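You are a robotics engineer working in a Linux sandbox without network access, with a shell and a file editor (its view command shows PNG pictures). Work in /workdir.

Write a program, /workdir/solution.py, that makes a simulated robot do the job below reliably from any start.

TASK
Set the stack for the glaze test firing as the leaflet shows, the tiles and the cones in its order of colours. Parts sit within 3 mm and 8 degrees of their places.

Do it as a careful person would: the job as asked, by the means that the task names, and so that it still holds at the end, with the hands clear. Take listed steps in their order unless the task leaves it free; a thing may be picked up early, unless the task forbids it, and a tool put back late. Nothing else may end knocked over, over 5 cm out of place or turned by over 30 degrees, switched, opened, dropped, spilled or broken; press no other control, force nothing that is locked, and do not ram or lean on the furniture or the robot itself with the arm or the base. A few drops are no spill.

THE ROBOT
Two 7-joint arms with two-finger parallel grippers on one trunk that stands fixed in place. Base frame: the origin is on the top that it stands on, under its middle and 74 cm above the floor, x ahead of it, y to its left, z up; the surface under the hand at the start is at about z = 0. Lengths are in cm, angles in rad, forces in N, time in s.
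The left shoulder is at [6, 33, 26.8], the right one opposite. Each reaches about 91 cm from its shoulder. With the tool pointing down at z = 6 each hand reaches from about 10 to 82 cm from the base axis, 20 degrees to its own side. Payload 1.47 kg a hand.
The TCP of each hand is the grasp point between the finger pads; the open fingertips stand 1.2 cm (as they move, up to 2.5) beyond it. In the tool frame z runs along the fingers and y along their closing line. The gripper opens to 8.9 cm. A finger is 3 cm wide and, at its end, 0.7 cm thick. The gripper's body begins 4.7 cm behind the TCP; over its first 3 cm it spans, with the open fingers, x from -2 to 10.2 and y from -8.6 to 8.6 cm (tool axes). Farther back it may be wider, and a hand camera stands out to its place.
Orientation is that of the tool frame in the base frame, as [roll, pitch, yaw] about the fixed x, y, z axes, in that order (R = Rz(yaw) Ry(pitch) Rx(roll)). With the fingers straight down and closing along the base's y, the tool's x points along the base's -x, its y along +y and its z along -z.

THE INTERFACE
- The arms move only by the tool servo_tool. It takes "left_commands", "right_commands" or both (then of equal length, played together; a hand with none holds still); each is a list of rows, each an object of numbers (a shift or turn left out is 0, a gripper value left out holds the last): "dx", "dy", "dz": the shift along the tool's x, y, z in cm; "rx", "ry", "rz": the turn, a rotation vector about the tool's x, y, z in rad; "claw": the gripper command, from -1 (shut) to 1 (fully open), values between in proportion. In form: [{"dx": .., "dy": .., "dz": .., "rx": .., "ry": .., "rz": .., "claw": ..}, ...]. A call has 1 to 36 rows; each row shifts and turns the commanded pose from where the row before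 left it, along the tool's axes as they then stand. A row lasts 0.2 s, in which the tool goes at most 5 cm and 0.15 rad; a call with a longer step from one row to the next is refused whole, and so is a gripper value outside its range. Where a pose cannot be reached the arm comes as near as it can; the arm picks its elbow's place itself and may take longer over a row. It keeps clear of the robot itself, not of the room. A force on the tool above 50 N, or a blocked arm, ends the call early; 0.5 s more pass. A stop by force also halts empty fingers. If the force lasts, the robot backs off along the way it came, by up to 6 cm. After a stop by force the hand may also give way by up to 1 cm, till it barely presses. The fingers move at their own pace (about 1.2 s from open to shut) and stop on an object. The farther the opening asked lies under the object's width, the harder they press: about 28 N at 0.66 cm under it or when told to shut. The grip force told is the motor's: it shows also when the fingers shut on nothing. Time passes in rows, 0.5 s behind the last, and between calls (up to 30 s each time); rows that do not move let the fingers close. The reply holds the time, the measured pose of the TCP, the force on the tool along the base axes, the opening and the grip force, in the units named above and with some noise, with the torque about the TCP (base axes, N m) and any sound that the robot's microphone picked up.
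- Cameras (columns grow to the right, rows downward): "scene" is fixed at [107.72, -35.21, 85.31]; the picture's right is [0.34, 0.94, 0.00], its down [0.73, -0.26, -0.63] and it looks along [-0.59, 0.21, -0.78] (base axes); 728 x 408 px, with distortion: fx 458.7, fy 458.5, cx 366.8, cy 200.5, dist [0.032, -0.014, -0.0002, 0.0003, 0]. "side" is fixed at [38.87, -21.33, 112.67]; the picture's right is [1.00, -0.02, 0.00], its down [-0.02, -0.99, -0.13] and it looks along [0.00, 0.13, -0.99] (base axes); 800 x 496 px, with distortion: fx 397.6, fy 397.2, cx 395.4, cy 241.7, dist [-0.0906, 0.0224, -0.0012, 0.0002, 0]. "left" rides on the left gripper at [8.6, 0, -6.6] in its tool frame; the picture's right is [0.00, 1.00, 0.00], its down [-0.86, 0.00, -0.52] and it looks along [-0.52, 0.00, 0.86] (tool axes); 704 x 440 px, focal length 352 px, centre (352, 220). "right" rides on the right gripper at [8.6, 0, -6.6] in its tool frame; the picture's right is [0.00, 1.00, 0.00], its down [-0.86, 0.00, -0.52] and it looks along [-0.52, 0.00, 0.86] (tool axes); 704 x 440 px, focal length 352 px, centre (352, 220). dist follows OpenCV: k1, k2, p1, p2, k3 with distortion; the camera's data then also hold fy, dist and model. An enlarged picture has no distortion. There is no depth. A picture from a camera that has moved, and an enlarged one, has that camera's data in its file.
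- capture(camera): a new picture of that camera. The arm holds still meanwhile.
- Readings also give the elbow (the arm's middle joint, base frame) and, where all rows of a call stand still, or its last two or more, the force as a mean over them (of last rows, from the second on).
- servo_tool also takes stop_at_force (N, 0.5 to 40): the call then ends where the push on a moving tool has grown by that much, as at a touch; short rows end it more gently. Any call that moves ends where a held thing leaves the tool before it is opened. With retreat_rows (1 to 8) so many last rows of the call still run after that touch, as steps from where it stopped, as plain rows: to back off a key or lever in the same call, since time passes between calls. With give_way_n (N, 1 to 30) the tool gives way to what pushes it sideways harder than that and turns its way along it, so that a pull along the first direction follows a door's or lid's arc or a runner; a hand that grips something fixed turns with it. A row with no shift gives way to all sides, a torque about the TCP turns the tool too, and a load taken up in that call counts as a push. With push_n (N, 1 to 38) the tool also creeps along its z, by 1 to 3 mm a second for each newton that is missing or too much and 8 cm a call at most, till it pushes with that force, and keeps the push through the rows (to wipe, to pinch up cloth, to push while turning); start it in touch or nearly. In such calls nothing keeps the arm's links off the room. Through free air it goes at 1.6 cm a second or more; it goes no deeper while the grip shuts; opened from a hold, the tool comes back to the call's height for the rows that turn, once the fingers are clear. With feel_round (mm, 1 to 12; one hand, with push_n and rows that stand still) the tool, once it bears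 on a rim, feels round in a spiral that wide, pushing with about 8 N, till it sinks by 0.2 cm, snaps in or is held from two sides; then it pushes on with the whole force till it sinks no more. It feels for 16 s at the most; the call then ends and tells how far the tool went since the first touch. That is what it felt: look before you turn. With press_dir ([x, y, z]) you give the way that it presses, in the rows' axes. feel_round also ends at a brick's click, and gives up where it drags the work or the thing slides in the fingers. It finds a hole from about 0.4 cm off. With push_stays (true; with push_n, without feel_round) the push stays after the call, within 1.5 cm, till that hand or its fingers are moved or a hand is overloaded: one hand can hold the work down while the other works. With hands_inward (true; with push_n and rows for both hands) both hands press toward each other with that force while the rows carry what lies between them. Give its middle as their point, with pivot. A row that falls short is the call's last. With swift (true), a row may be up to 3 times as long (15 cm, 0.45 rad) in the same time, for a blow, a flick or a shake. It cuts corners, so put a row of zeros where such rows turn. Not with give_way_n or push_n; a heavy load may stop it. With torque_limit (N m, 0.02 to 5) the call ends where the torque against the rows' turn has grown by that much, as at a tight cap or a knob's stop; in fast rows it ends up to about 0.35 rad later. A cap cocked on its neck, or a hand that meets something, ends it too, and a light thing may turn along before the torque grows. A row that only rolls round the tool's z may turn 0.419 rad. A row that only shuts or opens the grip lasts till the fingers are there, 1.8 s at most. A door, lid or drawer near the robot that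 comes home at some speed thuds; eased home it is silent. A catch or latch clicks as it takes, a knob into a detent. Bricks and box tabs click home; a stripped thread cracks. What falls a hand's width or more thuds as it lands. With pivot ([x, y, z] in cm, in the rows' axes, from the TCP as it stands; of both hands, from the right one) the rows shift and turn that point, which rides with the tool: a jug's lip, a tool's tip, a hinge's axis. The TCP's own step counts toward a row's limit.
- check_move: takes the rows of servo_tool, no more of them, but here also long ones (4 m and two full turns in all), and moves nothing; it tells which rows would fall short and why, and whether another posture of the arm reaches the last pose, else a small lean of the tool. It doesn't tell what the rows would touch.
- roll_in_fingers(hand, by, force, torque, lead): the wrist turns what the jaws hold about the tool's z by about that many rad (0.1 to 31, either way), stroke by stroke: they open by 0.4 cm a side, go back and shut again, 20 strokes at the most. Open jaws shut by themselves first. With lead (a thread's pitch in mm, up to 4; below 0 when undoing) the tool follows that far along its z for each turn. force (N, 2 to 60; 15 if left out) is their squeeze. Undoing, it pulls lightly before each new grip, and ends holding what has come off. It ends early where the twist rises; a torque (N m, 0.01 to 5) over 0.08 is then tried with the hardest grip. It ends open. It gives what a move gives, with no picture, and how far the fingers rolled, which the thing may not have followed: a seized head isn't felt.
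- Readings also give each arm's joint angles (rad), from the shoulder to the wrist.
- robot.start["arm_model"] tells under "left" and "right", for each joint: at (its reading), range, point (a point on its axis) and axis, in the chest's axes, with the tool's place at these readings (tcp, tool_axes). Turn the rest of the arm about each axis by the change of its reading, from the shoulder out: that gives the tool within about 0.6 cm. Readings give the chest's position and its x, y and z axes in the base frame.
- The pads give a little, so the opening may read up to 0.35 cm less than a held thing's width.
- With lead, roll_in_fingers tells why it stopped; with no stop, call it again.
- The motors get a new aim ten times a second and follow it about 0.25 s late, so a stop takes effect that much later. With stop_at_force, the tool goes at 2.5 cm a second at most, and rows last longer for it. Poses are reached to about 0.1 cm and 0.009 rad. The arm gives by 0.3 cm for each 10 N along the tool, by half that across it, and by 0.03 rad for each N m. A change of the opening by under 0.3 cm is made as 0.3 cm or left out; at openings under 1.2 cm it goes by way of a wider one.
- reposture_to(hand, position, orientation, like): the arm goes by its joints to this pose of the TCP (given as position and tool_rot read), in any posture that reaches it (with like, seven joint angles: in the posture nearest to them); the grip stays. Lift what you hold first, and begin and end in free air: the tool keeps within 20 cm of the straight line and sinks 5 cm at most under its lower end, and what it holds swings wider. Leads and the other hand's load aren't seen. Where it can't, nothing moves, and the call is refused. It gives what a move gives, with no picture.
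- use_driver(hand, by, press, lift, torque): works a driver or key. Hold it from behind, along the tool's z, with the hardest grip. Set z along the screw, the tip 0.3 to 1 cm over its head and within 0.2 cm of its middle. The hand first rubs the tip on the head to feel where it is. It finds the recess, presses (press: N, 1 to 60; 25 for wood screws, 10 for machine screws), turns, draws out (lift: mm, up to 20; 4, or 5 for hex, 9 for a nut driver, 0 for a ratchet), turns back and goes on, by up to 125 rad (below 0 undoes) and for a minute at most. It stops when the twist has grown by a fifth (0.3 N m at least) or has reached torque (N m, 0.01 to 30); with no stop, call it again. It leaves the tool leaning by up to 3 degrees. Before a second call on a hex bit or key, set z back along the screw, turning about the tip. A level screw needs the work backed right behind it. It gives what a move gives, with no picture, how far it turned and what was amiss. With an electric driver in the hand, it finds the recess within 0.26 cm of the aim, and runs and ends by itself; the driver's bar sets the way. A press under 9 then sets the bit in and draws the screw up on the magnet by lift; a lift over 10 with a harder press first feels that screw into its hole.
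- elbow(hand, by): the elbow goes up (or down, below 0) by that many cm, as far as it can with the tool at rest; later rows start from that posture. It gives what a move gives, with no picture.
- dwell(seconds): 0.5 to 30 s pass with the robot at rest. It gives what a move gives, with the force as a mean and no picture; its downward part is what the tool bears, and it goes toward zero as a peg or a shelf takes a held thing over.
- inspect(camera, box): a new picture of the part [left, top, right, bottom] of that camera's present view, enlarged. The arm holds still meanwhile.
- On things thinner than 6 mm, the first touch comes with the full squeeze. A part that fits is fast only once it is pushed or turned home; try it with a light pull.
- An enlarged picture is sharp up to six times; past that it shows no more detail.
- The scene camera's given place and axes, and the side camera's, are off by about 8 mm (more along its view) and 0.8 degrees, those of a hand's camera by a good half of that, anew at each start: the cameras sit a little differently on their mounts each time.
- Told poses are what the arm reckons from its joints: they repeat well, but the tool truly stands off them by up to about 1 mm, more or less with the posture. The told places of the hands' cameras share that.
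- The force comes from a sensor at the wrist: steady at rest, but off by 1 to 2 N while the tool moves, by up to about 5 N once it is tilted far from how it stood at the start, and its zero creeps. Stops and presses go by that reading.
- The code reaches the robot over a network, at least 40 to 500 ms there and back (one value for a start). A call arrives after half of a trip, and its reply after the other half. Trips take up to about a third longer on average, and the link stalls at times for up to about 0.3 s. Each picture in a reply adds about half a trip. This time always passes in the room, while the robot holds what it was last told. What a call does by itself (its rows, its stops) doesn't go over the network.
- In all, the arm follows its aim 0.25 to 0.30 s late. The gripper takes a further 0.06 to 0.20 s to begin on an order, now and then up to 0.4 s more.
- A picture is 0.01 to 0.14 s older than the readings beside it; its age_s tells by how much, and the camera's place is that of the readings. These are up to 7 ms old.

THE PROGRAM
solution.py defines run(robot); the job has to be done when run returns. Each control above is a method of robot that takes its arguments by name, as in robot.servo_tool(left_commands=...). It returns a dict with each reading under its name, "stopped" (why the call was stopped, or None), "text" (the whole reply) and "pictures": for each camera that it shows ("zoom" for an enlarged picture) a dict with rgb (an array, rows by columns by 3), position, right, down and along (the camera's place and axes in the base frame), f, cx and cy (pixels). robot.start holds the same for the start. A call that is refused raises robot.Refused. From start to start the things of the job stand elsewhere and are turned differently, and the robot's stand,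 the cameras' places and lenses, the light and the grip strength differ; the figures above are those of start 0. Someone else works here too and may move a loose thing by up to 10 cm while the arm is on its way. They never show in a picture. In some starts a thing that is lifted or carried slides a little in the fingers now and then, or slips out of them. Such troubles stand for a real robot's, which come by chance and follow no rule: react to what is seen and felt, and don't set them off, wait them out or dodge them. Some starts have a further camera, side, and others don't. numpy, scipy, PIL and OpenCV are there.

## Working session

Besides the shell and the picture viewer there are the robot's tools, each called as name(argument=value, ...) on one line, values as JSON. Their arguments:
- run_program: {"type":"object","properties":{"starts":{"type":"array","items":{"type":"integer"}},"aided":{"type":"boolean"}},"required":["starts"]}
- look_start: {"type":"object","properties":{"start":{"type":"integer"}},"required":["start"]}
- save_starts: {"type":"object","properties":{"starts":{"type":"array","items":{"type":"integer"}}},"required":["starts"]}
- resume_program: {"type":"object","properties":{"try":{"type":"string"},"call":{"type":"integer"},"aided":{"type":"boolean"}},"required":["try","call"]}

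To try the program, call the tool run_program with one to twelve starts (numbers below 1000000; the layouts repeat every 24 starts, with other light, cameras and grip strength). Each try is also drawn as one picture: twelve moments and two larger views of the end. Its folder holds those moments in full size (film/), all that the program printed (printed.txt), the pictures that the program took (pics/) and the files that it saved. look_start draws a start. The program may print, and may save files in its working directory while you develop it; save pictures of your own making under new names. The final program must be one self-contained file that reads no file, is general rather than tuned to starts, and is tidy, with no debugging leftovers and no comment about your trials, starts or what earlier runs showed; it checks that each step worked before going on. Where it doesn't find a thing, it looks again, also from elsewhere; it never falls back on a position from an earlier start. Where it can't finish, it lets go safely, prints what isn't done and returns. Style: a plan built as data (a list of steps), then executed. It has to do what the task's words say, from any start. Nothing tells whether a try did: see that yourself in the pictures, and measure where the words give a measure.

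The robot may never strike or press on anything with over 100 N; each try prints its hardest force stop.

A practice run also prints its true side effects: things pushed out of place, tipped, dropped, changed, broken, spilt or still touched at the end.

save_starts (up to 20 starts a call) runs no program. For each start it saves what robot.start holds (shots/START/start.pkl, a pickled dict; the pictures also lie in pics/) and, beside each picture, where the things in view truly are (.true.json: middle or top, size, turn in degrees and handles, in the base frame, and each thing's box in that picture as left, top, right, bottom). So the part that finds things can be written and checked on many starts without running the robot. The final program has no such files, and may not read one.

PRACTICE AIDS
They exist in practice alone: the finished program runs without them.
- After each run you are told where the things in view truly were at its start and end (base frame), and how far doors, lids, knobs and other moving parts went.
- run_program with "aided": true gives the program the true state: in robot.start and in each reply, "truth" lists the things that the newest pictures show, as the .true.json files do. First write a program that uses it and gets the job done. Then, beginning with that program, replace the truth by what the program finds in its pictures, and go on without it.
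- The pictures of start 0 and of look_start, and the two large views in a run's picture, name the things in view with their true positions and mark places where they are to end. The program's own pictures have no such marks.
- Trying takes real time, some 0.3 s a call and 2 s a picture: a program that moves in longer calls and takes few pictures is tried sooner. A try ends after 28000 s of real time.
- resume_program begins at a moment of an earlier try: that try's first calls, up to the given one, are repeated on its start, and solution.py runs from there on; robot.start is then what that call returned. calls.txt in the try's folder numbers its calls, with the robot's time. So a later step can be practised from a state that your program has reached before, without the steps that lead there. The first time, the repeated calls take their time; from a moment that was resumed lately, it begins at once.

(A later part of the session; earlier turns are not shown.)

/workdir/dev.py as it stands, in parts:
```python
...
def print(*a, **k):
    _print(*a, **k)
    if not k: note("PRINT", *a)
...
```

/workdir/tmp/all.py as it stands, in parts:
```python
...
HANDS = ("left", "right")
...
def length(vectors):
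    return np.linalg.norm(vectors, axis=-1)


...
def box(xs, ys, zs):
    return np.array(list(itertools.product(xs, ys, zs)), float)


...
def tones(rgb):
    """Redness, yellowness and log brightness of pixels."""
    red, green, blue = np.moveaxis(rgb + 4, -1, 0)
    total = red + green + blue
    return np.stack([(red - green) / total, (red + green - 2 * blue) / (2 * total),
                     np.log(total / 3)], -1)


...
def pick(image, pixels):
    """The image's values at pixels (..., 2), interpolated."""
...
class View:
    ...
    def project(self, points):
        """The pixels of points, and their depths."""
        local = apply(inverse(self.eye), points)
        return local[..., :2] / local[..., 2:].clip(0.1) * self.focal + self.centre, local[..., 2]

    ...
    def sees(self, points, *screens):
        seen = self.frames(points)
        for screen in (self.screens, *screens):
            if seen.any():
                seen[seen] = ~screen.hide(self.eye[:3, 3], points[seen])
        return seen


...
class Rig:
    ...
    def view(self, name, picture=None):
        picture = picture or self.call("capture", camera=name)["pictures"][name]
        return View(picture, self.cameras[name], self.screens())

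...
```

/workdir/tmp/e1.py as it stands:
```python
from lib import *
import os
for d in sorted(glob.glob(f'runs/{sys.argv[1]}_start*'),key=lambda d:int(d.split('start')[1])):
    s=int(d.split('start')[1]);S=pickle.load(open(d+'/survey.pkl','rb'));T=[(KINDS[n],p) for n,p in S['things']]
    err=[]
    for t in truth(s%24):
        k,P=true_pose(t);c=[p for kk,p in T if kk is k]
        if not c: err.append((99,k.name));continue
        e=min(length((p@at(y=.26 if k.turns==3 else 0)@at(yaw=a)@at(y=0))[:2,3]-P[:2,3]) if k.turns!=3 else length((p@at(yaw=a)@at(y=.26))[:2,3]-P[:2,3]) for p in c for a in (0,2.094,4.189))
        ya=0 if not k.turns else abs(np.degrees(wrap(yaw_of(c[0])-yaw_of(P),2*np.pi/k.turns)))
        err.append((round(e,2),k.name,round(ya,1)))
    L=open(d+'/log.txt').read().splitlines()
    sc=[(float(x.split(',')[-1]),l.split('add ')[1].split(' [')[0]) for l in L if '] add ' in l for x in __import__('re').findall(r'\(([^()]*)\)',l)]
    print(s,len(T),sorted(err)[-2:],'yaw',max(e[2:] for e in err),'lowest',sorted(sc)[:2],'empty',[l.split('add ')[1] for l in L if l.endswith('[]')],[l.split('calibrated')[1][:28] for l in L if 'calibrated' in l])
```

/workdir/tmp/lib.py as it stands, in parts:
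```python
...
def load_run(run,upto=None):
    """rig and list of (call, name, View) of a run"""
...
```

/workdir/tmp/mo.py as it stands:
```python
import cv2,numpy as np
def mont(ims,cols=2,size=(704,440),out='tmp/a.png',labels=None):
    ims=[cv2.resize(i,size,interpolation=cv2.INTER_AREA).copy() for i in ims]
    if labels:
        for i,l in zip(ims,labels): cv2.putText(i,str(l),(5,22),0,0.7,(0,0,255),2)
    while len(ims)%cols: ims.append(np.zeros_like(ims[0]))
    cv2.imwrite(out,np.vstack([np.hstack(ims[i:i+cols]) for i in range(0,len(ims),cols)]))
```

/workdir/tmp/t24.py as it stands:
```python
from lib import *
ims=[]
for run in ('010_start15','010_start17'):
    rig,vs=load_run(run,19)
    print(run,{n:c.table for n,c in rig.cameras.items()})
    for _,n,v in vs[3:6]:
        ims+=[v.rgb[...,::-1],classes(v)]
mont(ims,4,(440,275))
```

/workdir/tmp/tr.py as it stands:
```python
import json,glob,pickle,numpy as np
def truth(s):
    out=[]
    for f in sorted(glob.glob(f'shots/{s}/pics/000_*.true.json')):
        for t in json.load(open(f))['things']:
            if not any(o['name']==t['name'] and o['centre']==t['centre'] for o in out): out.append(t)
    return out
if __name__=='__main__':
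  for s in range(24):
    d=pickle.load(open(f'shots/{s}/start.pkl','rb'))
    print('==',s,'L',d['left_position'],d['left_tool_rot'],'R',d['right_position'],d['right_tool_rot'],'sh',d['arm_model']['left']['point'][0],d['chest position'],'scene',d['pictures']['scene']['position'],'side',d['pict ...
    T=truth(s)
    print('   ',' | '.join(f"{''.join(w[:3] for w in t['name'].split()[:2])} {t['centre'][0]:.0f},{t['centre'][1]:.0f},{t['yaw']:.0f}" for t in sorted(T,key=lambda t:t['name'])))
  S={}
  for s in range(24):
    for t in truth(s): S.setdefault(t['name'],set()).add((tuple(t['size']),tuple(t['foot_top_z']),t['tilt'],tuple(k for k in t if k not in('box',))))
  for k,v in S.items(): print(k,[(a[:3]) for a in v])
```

View /workdir/tmp/a.png

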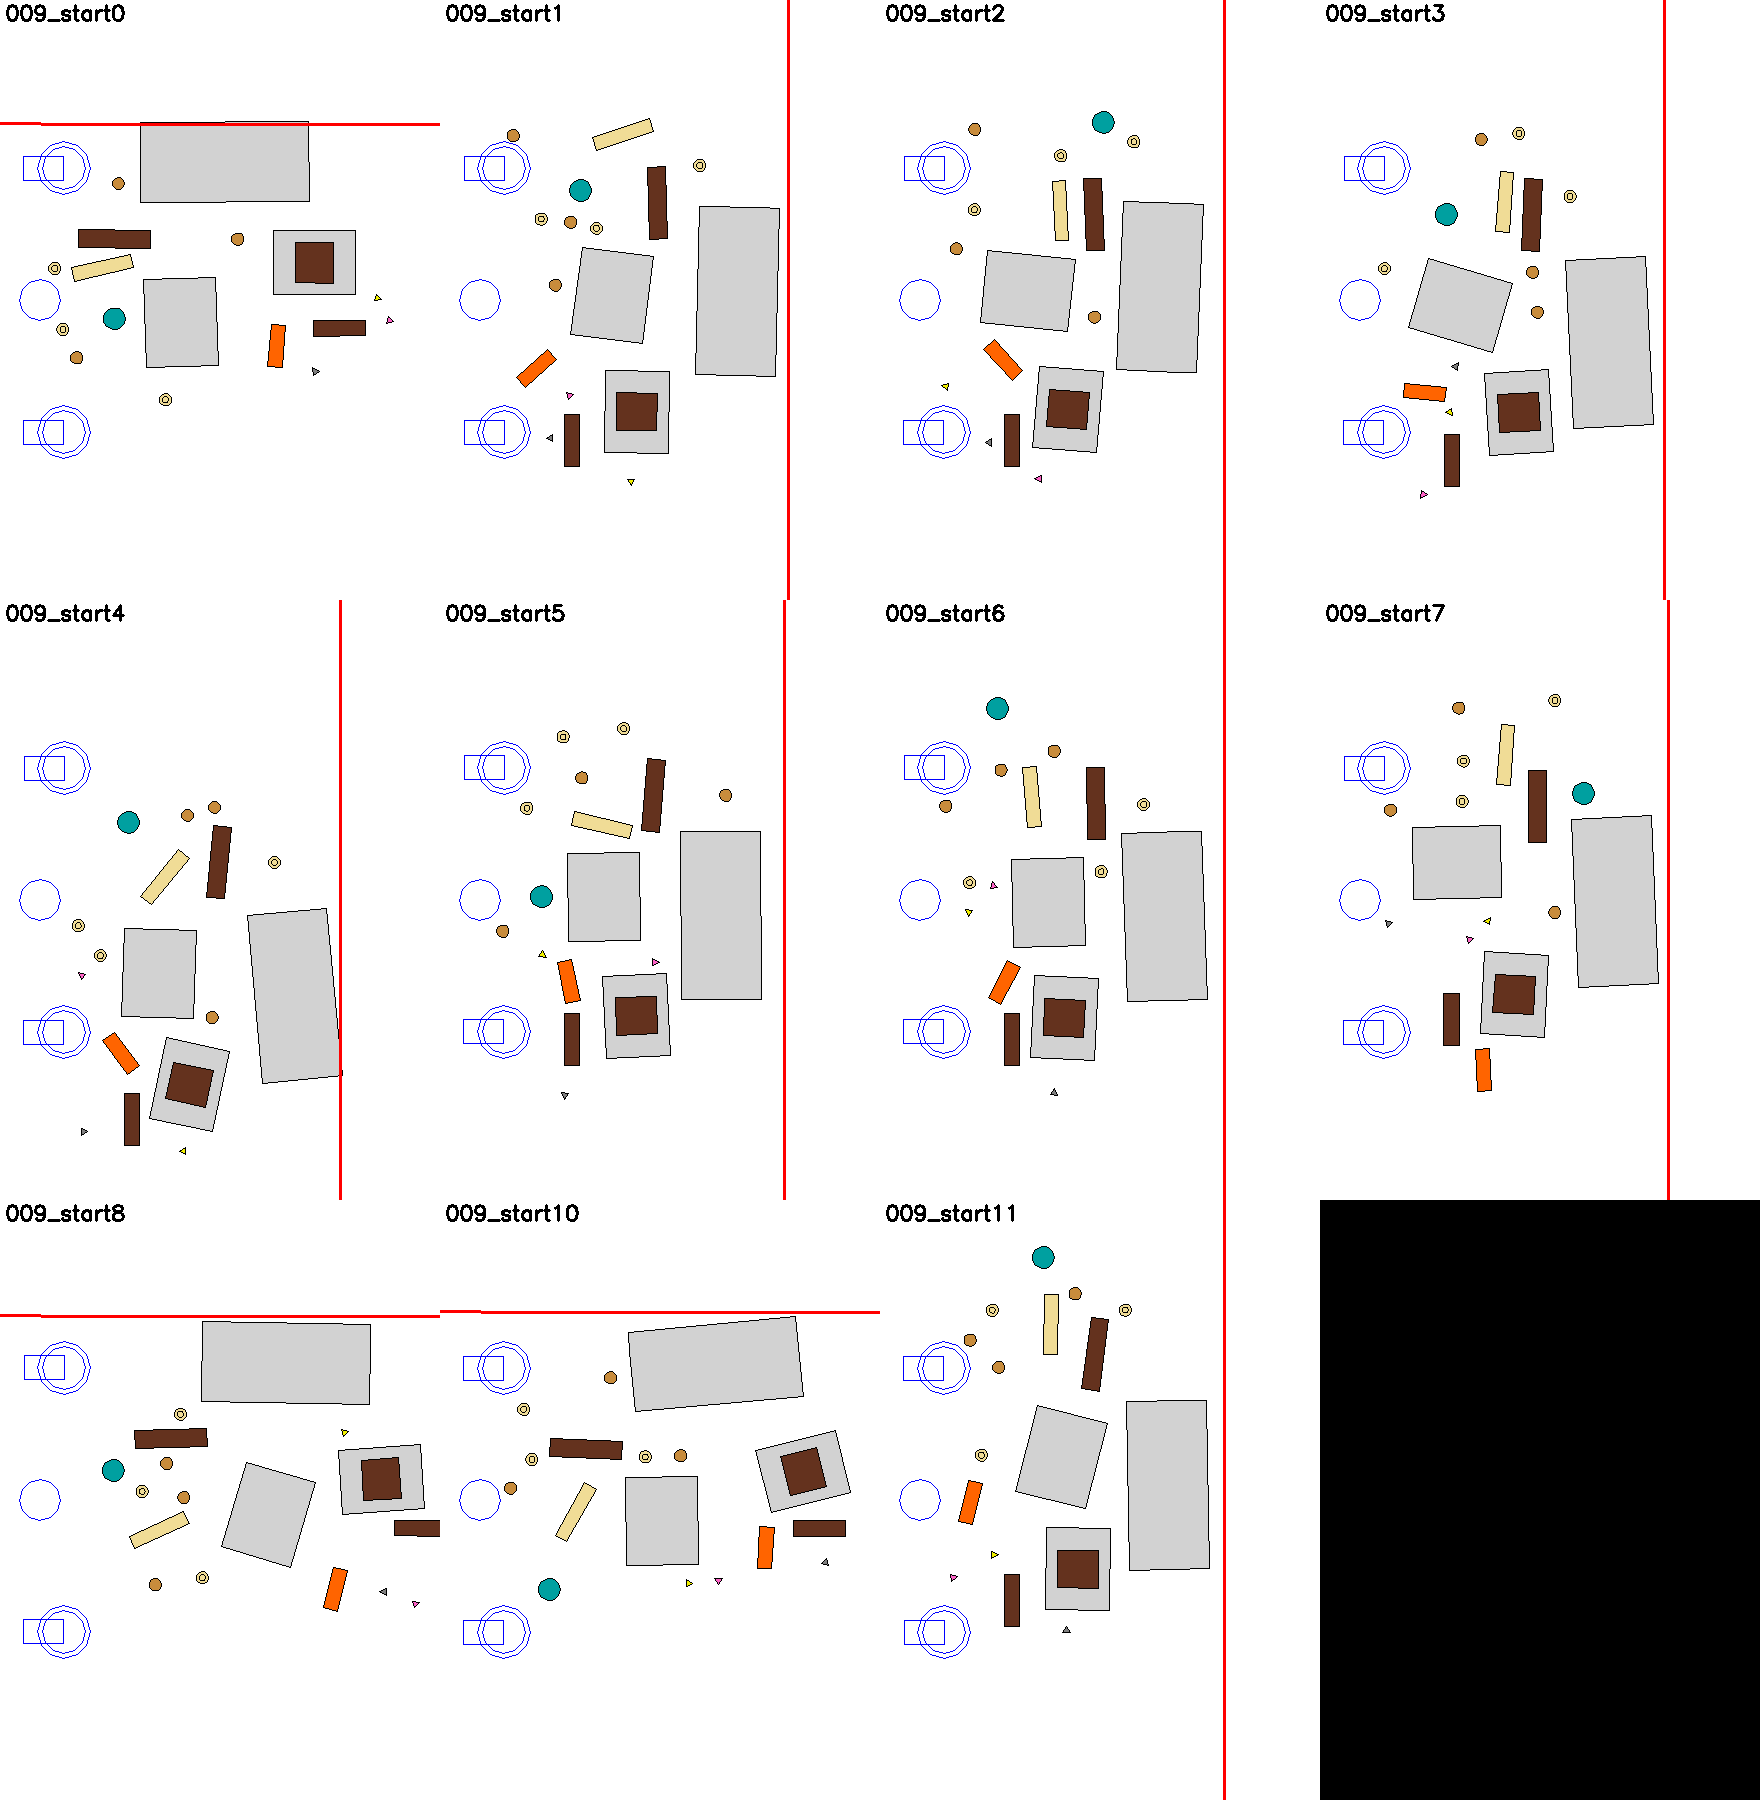

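```bash
cd /workdir && cat tmp/mo.py; sed -i "s#'tmp/a.png'#'/workdir/tmp/a.png'#" tmp/mo.py; python tmp/t24.py; python tmp/e1.py 010 | cut -c1-230
```

```text
import cv2,numpy as np
def mont(ims,cols=2,size=(704,440),out='tmp/a.png',labels=None):
    ims=[cv2.resize(i,size,interpolation=cv2.INTER_AREA).copy() for i in ims]
    if labels:
        for i,l in zip(ims,labels): cv2.putText(i,str(l),(5,22),0,0.7,(0,0,255),2)
    while len(ims)%cols: ims.append(np.zeros_like(ims[0]))
    cv2.imwrite(out,np.vstack([np.hstack(ims[i:i+cols]) for i in range(0,len(ims),cols)]))
010_start15 {'scene': array([102., 104.,  81.], dtype=float32), 'left': array([105., 105.,  78.], dtype=float32), 'right': array([104., 100.,  73.], dtype=float32)}
010_start17 {'scene': array([100.,  98.,  73.], dtype=float32), 'left': array([ 75., 107.,  52.], dtype=float32), 'right': array([97., 95., 70.], dtype=float32)}
9 21 [(0.1, 'top shelf', 0.0), (6.01, 'setter', 0.2)] yaw (0.7,) lowest [(0.87, 'setter'), (1.03, 'cone stand')] empty [] [' 8 Support(share=0.955401219']
12 21 [(0.16, 'prop', 0), (0.19, 'extension', 0)] yaw (3.2,) lowest [(0.85, 'bottom shelf'), (1.29, 'red tile')] empty ['bottom shelf []'] [' 8 Support(share=0.965898290']
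13 21 [(0.09, 'top shelf', 0.3), (0.12, 'extension', 0)] yaw (0.9,) lowest [(1.05, 'bottom shelf'), (1.3, 'cone stand')] empty ['bottom shelf []', 'bottom shelf []'] [' 6 Support(share=0.937896892']
14 21 [(0.15, 'extension', 0), (0.15, 'setter', 0.2)] yaw (1.7,) lowest [(0.8, 'bottom shelf'), (1.05, 'cone stand')] empty [] [' 8 Support(share=0.950374658']
15 1 [(99, 'top shelf'), (99, 'yellow cone')] yaw () lowest [(1.26, 'leaflet')] empty ['bottom shelf []', 'bottom shelf []', 'bottom shelf []', 'bottom shelf []'] []
16 21 [(0.14, 'prop', 0), (0.16, 'prop', 0)] yaw (2.5,) lowest [(0.81, 'bottom shelf'), (1.07, 'cone stand')] empty ['bottom shelf []'] [' 8 Support(share=0.950586348']
17 0 [(99, 'top shelf'), (99, 'yellow cone')] yaw () lowest [] empty ['leaflet []', 'bottom shelf []', 'leaflet []', 'bottom shelf []', 'leaflet []', 'bottom shelf []', 'leaflet []', 'bottom shelf []'] []
18 21 [(0.06, 'top shelf', 0.3), (0.07, 'bottom shelf', 0.4)] yaw (1.4,) lowest [(0.96, 'bottom shelf'), (1.16, 'leaflet')] empty ['leaflet []'] [' 8 Support(share=0.942915591']
19 21 [(0.15, 'prop', 0), (67.22, 'grey cone', 28.4)] yaw (28.4,) lowest [(0.76, 'grey cone'), (0.93, 'bottom shelf')] empty [] [' 7 Support(share=0.947119673']
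20 21 [(0.08, 'extension', 0), (0.1, 'extension', 0)] yaw (3.5,) lowest [(0.88, 'leaflet'), (1.13, 'cone stand')] empty [] [' 8 Support(share=0.955648697']
21 21 [(0.1, 'top shelf', 0.1), (1.59, 'setter', 0.3)] yaw (0.7,) lowest [(1.13, 'red tile'), (1.15, 'cone stand')] empty [] [' 8 Support(share=0.949443121']
23 21 [(2.45, 'setter', 0.4), (67.8, 'grey cone', 4.5)] yaw (4.5,) lowest [(0.96, 'cone stand'), (1.03, 'leaflet')] empty [] [' 8 Support(share=0.950731943']
```

View /workdir/tmp/a.png

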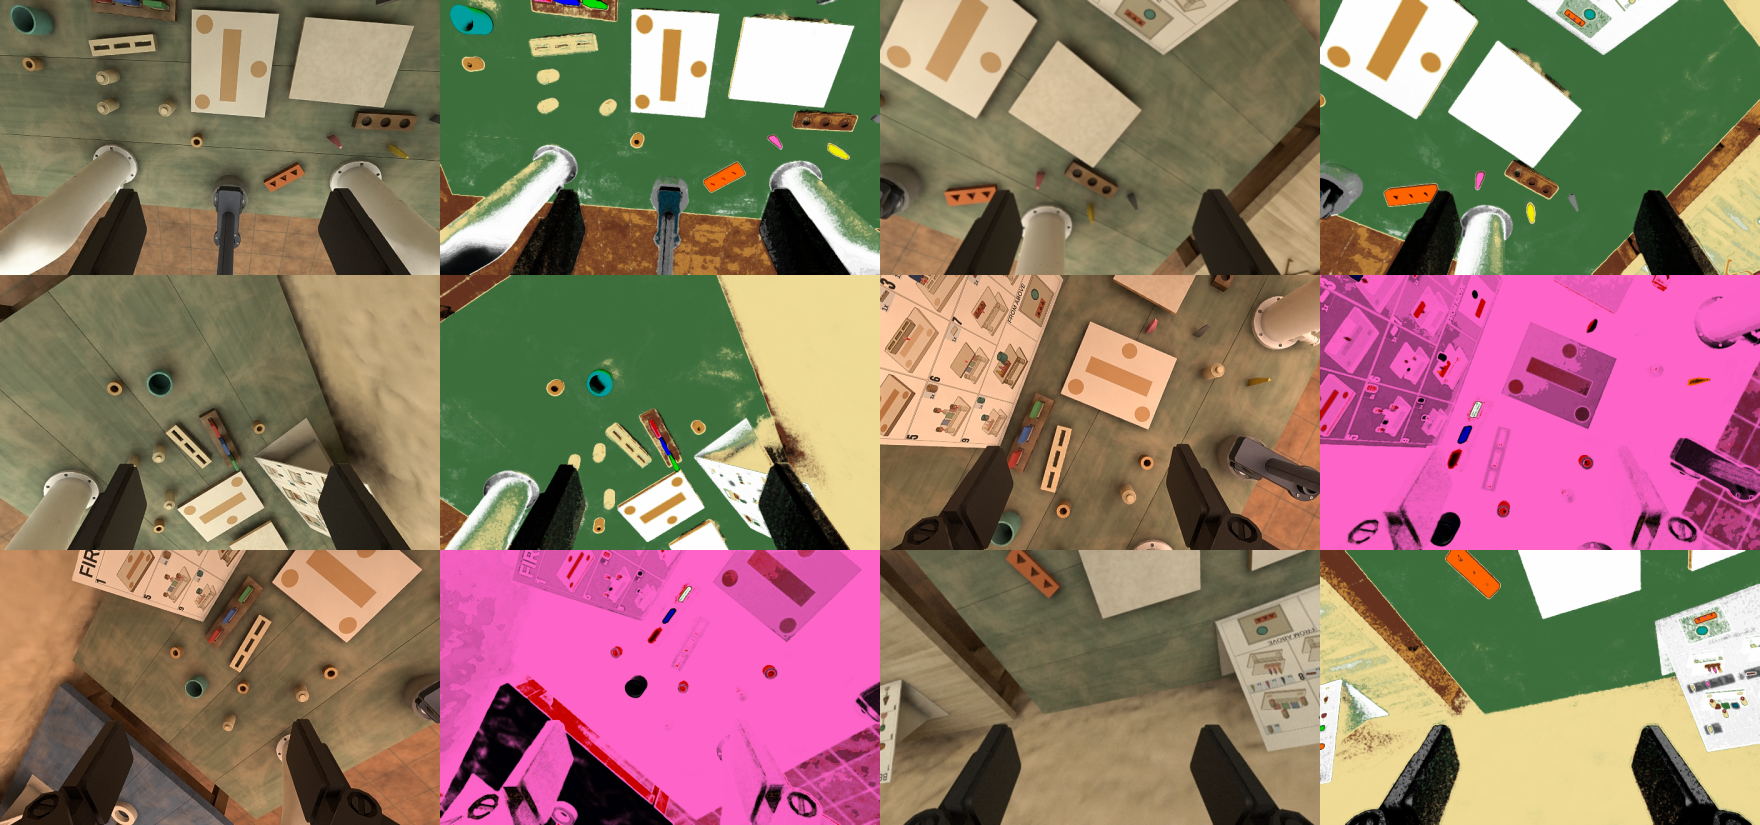

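```bash
cd /workdir && cat > tmp/t25.py <<'E'
from lib import *
# true table colour from free table area, per camera
for d in sorted(glob.glob('runs/009_*')+glob.glob('runs/010_*'),key=lambda d:int(d.split('start')[1])):
    run=d[5:]; rig,vs=load_run(run); out=[]
    for n,c in rig.cameras.items():
        V=[v for _,m,v in vs if m==n]
        t=c.table; out.append(f'{n[0]} {t[0]/t[1]:.2f} {t[2]/t[1]:.2f} {t[1]:.0f}' if t is not None else None)
    print(run,out)
E
python tmp/t25.py; grep "grey cone" runs/010_start{19,23}/log.txt | cut -c1-200
```

```text
009_start0 ['s 1.03 0.76 124', 'l 1.02 0.78 131', 'r 1.00 0.79 121']
009_start1 ['s 1.02 0.77 94', 'l 1.02 0.75 102', 'r 1.07 0.72 92']
009_start2 ['s 1.01 0.78 123', 'l 1.05 0.76 108', 'r 0.98 0.78 103']
009_start3 ['s 1.06 0.73 94', 'l 1.02 0.75 106', 'r 1.00 0.74 90']
009_start4 ['s 1.01 0.77 98', 'l 0.94 0.80 100', 'r 1.05 0.76 99']
009_start5 ['s 1.02 0.73 103', 'l 0.98 0.75 113', 'r 0.97 0.76 113']
009_start6 ['s 1.01 0.78 104', 'l 1.04 0.76 104', 'r 1.03 0.77 106']
009_start7 ['s 1.06 0.72 98', 'l 1.04 0.73 105', 'r 1.03 0.75 99']
009_start8 ['s 0.98 0.77 120', 'l 1.02 0.76 127', 'r 0.96 0.75 126']
009_start9 ['s 1.04 0.73 124', 'l 1.05 0.73 115', 'r 1.06 0.73 126']
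010_start9 ['s 1.04 0.73 124', 'l 1.05 0.72 111', 'r 1.05 0.73 129']
009_start10 ['s 1.04 0.75 136', 'l 1.00 0.78 109', 'r 1.03 0.76 126']
009_start11 ['s 1.02 0.79 109', 'l 1.00 0.77 114', 'r 1.02 0.76 107']
010_start12 ['s 1.05 0.74 104', 'l 1.02 0.76 123', 'r 1.02 0.75 104']
010_start13 ['s 1.01 0.78 110', 'l 1.00 0.78 93', 'r 0.98 0.80 96']
010_start14 ['s 0.99 0.76 110', 'l 1.00 0.76 105', 'r 1.00 0.77 115']
010_start15 ['s 0.98 0.78 104', 'l 1.00 0.75 106', 'r 1.03 0.73 99']
010_start16 ['s 1.01 0.75 108', 'l 1.10 0.72 105', 'r 0.99 0.75 102']
010_start17 ['s 1.02 0.74 98', 'l 0.70 0.49 107', 'r 1.02 0.74 95']
010_start18 ['s 1.03 0.75 99', 'l 1.01 0.77 111', 'r 1.05 0.76 101']
010_start19 ['s 0.98 0.77 119', 'l 1.03 0.76 129', 'r 1.03 0.75 134']
010_start20 ['s 1.03 0.76 76', 'l 1.04 0.75 110', 'r 1.03 0.77 113']
010_start21 ['s 1.00 0.80 105', 'l 1.02 0.82 100', 'r 1.00 0.81 100']
010_start23 ['s 1.04 0.70 84', 'l 1.04 0.75 95', 'r 1.02 0.74 98']
runs/010_start19/log.txt:[34 t64 c19] add grey cone [(3.27, 3.11, 0.0, 52.6, 0.76)]
runs/010_start19/log.txt:[34 t64 c20] ['blue tile', 'green tile', 'red tile', 'yellow cone', 'pink cone', 'grey cone']
runs/010_start23/log.txt:[43 t77 c24] add grey cone [(-1.33, -3.56, 0.0, 24.5, 1.41)]
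runs/010_start23/log.txt:[43 t77 c25] ['blue tile', 'green tile', 'red tile', 'yellow cone', 'pink cone', 'grey cone']
```

```bash
cd /workdir && cat > tmp/t26.py <<'E'
from lib import *
def bal(views,lim):
    ahead = box(np.arange(0, 70), np.arange(-40, 40), (0,))
    rgb = np.vstack([pick(view.rgb, view.project(ahead[view.sees(ahead)])[0]) for view in views])
    rgb = rgb[(rgb.min(1) > 25) & (rgb[:, 2] < 0.95 * rgb[:, 1]) & (rgb[:, 0] < lim * rgb[:, 1])]
    if len(rgb) > 100:
        tone = tones(rgb) / (0.022, 0.022, 0.6)
        greenness = 0.3 * tone[:, 1] - tone[:, 0]
        near = np.abs(greenness - np.percentile(greenness, 88)) < 0.3
        for _ in range(4):
            near = length(tone - np.median(tone[near], axis=0)) < 1
        t=np.median(rgb[near], axis=0)
        return f'{t[0]/t[1]:.2f},{t[2]/t[1]:.2f},{t[1]:.0f}({near.sum()}/{len(rgb)})'
for d in sorted(glob.glob('runs/009_*')+glob.glob('runs/010_*'),key=lambda d:int(d.split('start')[1])):
    run=d[5:]; rig,vs=load_run(run); out=[]
    for n in HANDS:
        V=[v for _,m,v in vs if m==n]
        out+=[n[0],bal(V[:1],1.16),bal(V[:1],1.5),bal(V,1.5)]
    print(run[4:],*out)
E
python tmp/t26.py
```

```text
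start0 l 1.01,0.79,137(1610/2640) 1.01,0.79,137(1610/2821) 1.02,0.78,131(9050/15539) r 0.99,0.80,138(1414/1872) 0.99,0.80,138(1414/2103) 1.00,0.79,121(15110/23739)
start1 l 1.02,0.75,96(1468/2609) 1.02,0.75,96(1468/2817) 1.02,0.75,102(11369/19891) r 1.06,0.71,89(506/757) 1.06,0.71,89(506/836) 1.07,0.72,92(13208/24312)
start2 l 1.06,0.76,100(616/1287) 1.06,0.76,100(616/1479) 1.05,0.76,108(9426/15855) r 0.98,0.77,100(848/2092) 0.98,0.77,100(848/2157) 0.98,0.78,103(12973/24610)
start3 l 1.03,0.74,94(1017/1832) 1.03,0.74,94(1017/1965) 1.02,0.75,106(12819/22933) r 1.01,0.74,82(770/2020) 1.01,0.74,82(770/2086) 1.00,0.74,90(9841/18210)
start4 l 0.94,0.80,88(1206/2001) 0.94,0.80,88(1206/2079) 0.94,0.80,100(16947/25510) r 1.04,0.75,104(394/991) 1.04,0.75,104(394/1057) 1.05,0.76,99(8374/15389)
start5 l 0.99,0.75,110(1171/2560) 0.99,0.75,110(1171/2760) 0.98,0.75,113(8656/16275) r 0.97,0.76,107(690/2128) 0.97,0.76,107(690/2163) 0.97,0.76,113(11675/23291)
start6 l 1.04,0.75,95(1242/2500) 1.04,0.75,95(1242/2756) 1.04,0.76,104(9790/18051) r 1.03,0.77,92(1101/2719) 1.03,0.77,92(1101/2895) 1.03,0.77,106(11138/20556)
start7 l 1.05,0.74,96(1102/2069) 1.05,0.74,96(1102/2267) 1.04,0.73,105(8209/13952) r 1.03,0.74,90(971/2100) 1.03,0.74,90(971/2203) 1.03,0.75,99(13654/24569)
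start8 l 1.03,0.76,131(1104/1889) 1.03,0.76,131(1104/2069) 1.02,0.76,127(12696/21044) r 0.96,0.76,144(1420/1816) 0.96,0.76,144(1420/2060) 0.96,0.75,126(14758/23358)
start9 l 1.06,0.73,118(1571/2316) 1.06,0.73,118(1571/2678) 1.05,0.73,115(7758/14006) r 1.05,0.73,147(1598/2014) 1.05,0.73,147(1598/2313) 1.06,0.73,126(11115/13899)
start9 l 1.06,0.73,118(1571/2316) 1.06,0.73,118(1571/2678) 1.05,0.72,111(8562/15557) r 1.05,0.73,147(1598/2014) 1.05,0.73,147(1598/2313) 1.05,0.73,129(15089/22532)
start10 l 1.00,0.78,111(1682/2613) 1.00,0.78,111(1682/2785) 1.00,0.78,109(13226/22116) r 1.01,0.76,139(1503/2019) 1.01,0.76,139(1503/2218) 1.03,0.76,126(16811/24770)
start11 l 1.01,0.76,102(884/1976) 1.01,0.76,102(884/2143) 1.00,0.77,114(9237/15925) r 1.02,0.74,90(884/2025) 1.02,0.74,90(884/2111) 1.02,0.76,107(12626/22222)
start12 l 1.02,0.75,114(976/1975) 1.02,0.75,114(976/2151) 1.02,0.76,123(14293/24631) r 1.02,0.74,97(794/2098) 1.02,0.74,97(794/2243) 1.02,0.75,104(13348/24652)
start13 l 1.00,0.80,100(779/1832) 1.00,0.80,100(779/1973) 1.00,0.78,93(13886/26857) r 0.96,0.81,108(1611/2533) 0.96,0.81,108(1611/2694) 0.98,0.80,96(23195/38571)
start14 l 1.00,0.77,108(1589/2402) 1.00,0.77,108(1589/2616) 1.00,0.76,105(7749/12691) r 1.00,0.78,117(1272/1771) 1.00,0.78,117(1272/1997) 1.00,0.77,115(19224/28738)
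start15 l 1.00,0.73,88(908/1900) 1.00,0.73,88(908/2057) 1.00,0.75,106(25498/39324) r 1.03,0.72,96(674/1920) 1.03,0.72,96(674/2044) 1.03,0.73,99(13974/25713)
start16 l 1.09,0.72,106(830/1229) 1.09,0.72,106(843/1872) 1.10,0.71,105(10203/18191) r 0.98,0.76,126(1003/1426) 0.98,0.76,126(1003/1640) 0.99,0.75,102(27064/38572)
start17 l None 1.23,0.67,88(1351/2604) 1.22,0.69,98(5236/8733) r 1.02,0.73,88(898/1932) 1.02,0.73,88(898/2039) 1.02,0.74,95(5755/10064)
start18 l 1.00,0.78,111(946/1829) 1.00,0.78,111(946/1964) 1.01,0.77,111(5949/10372) r 1.03,0.76,117(1400/1829) 1.03,0.76,117(1400/2037) 1.05,0.76,101(26163/40323)
start19 l 1.05,0.77,111(274/1042) 1.05,0.77,111(274/1211) 1.03,0.76,129(4041/8799) r 1.02,0.76,156(1365/2008) 1.02,0.76,156(1365/2211) 1.03,0.75,134(14347/23976)
start20 l 1.04,0.75,112(715/1623) 1.04,0.75,112(715/1713) 1.04,0.75,110(8575/15134) r 1.02,0.76,107(1293/2743) 1.02,0.76,107(1293/2856) 1.03,0.77,113(11551/20233)
start21 l 1.01,0.82,100(755/1585) 1.01,0.82,100(755/1654) 1.02,0.82,100(10940/20864) r 0.99,0.81,116(797/843) 0.99,0.81,116(797/913) 1.00,0.81,100(12536/23046)
start23 l 1.04,0.75,77(345/1721) 1.04,0.75,77(345/1903) 1.04,0.75,95(10513/20716) r 1.02,0.74,92(381/931) 1.02,0.74,92(381/1008) 1.02,0.74,98(6696/15772)
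```

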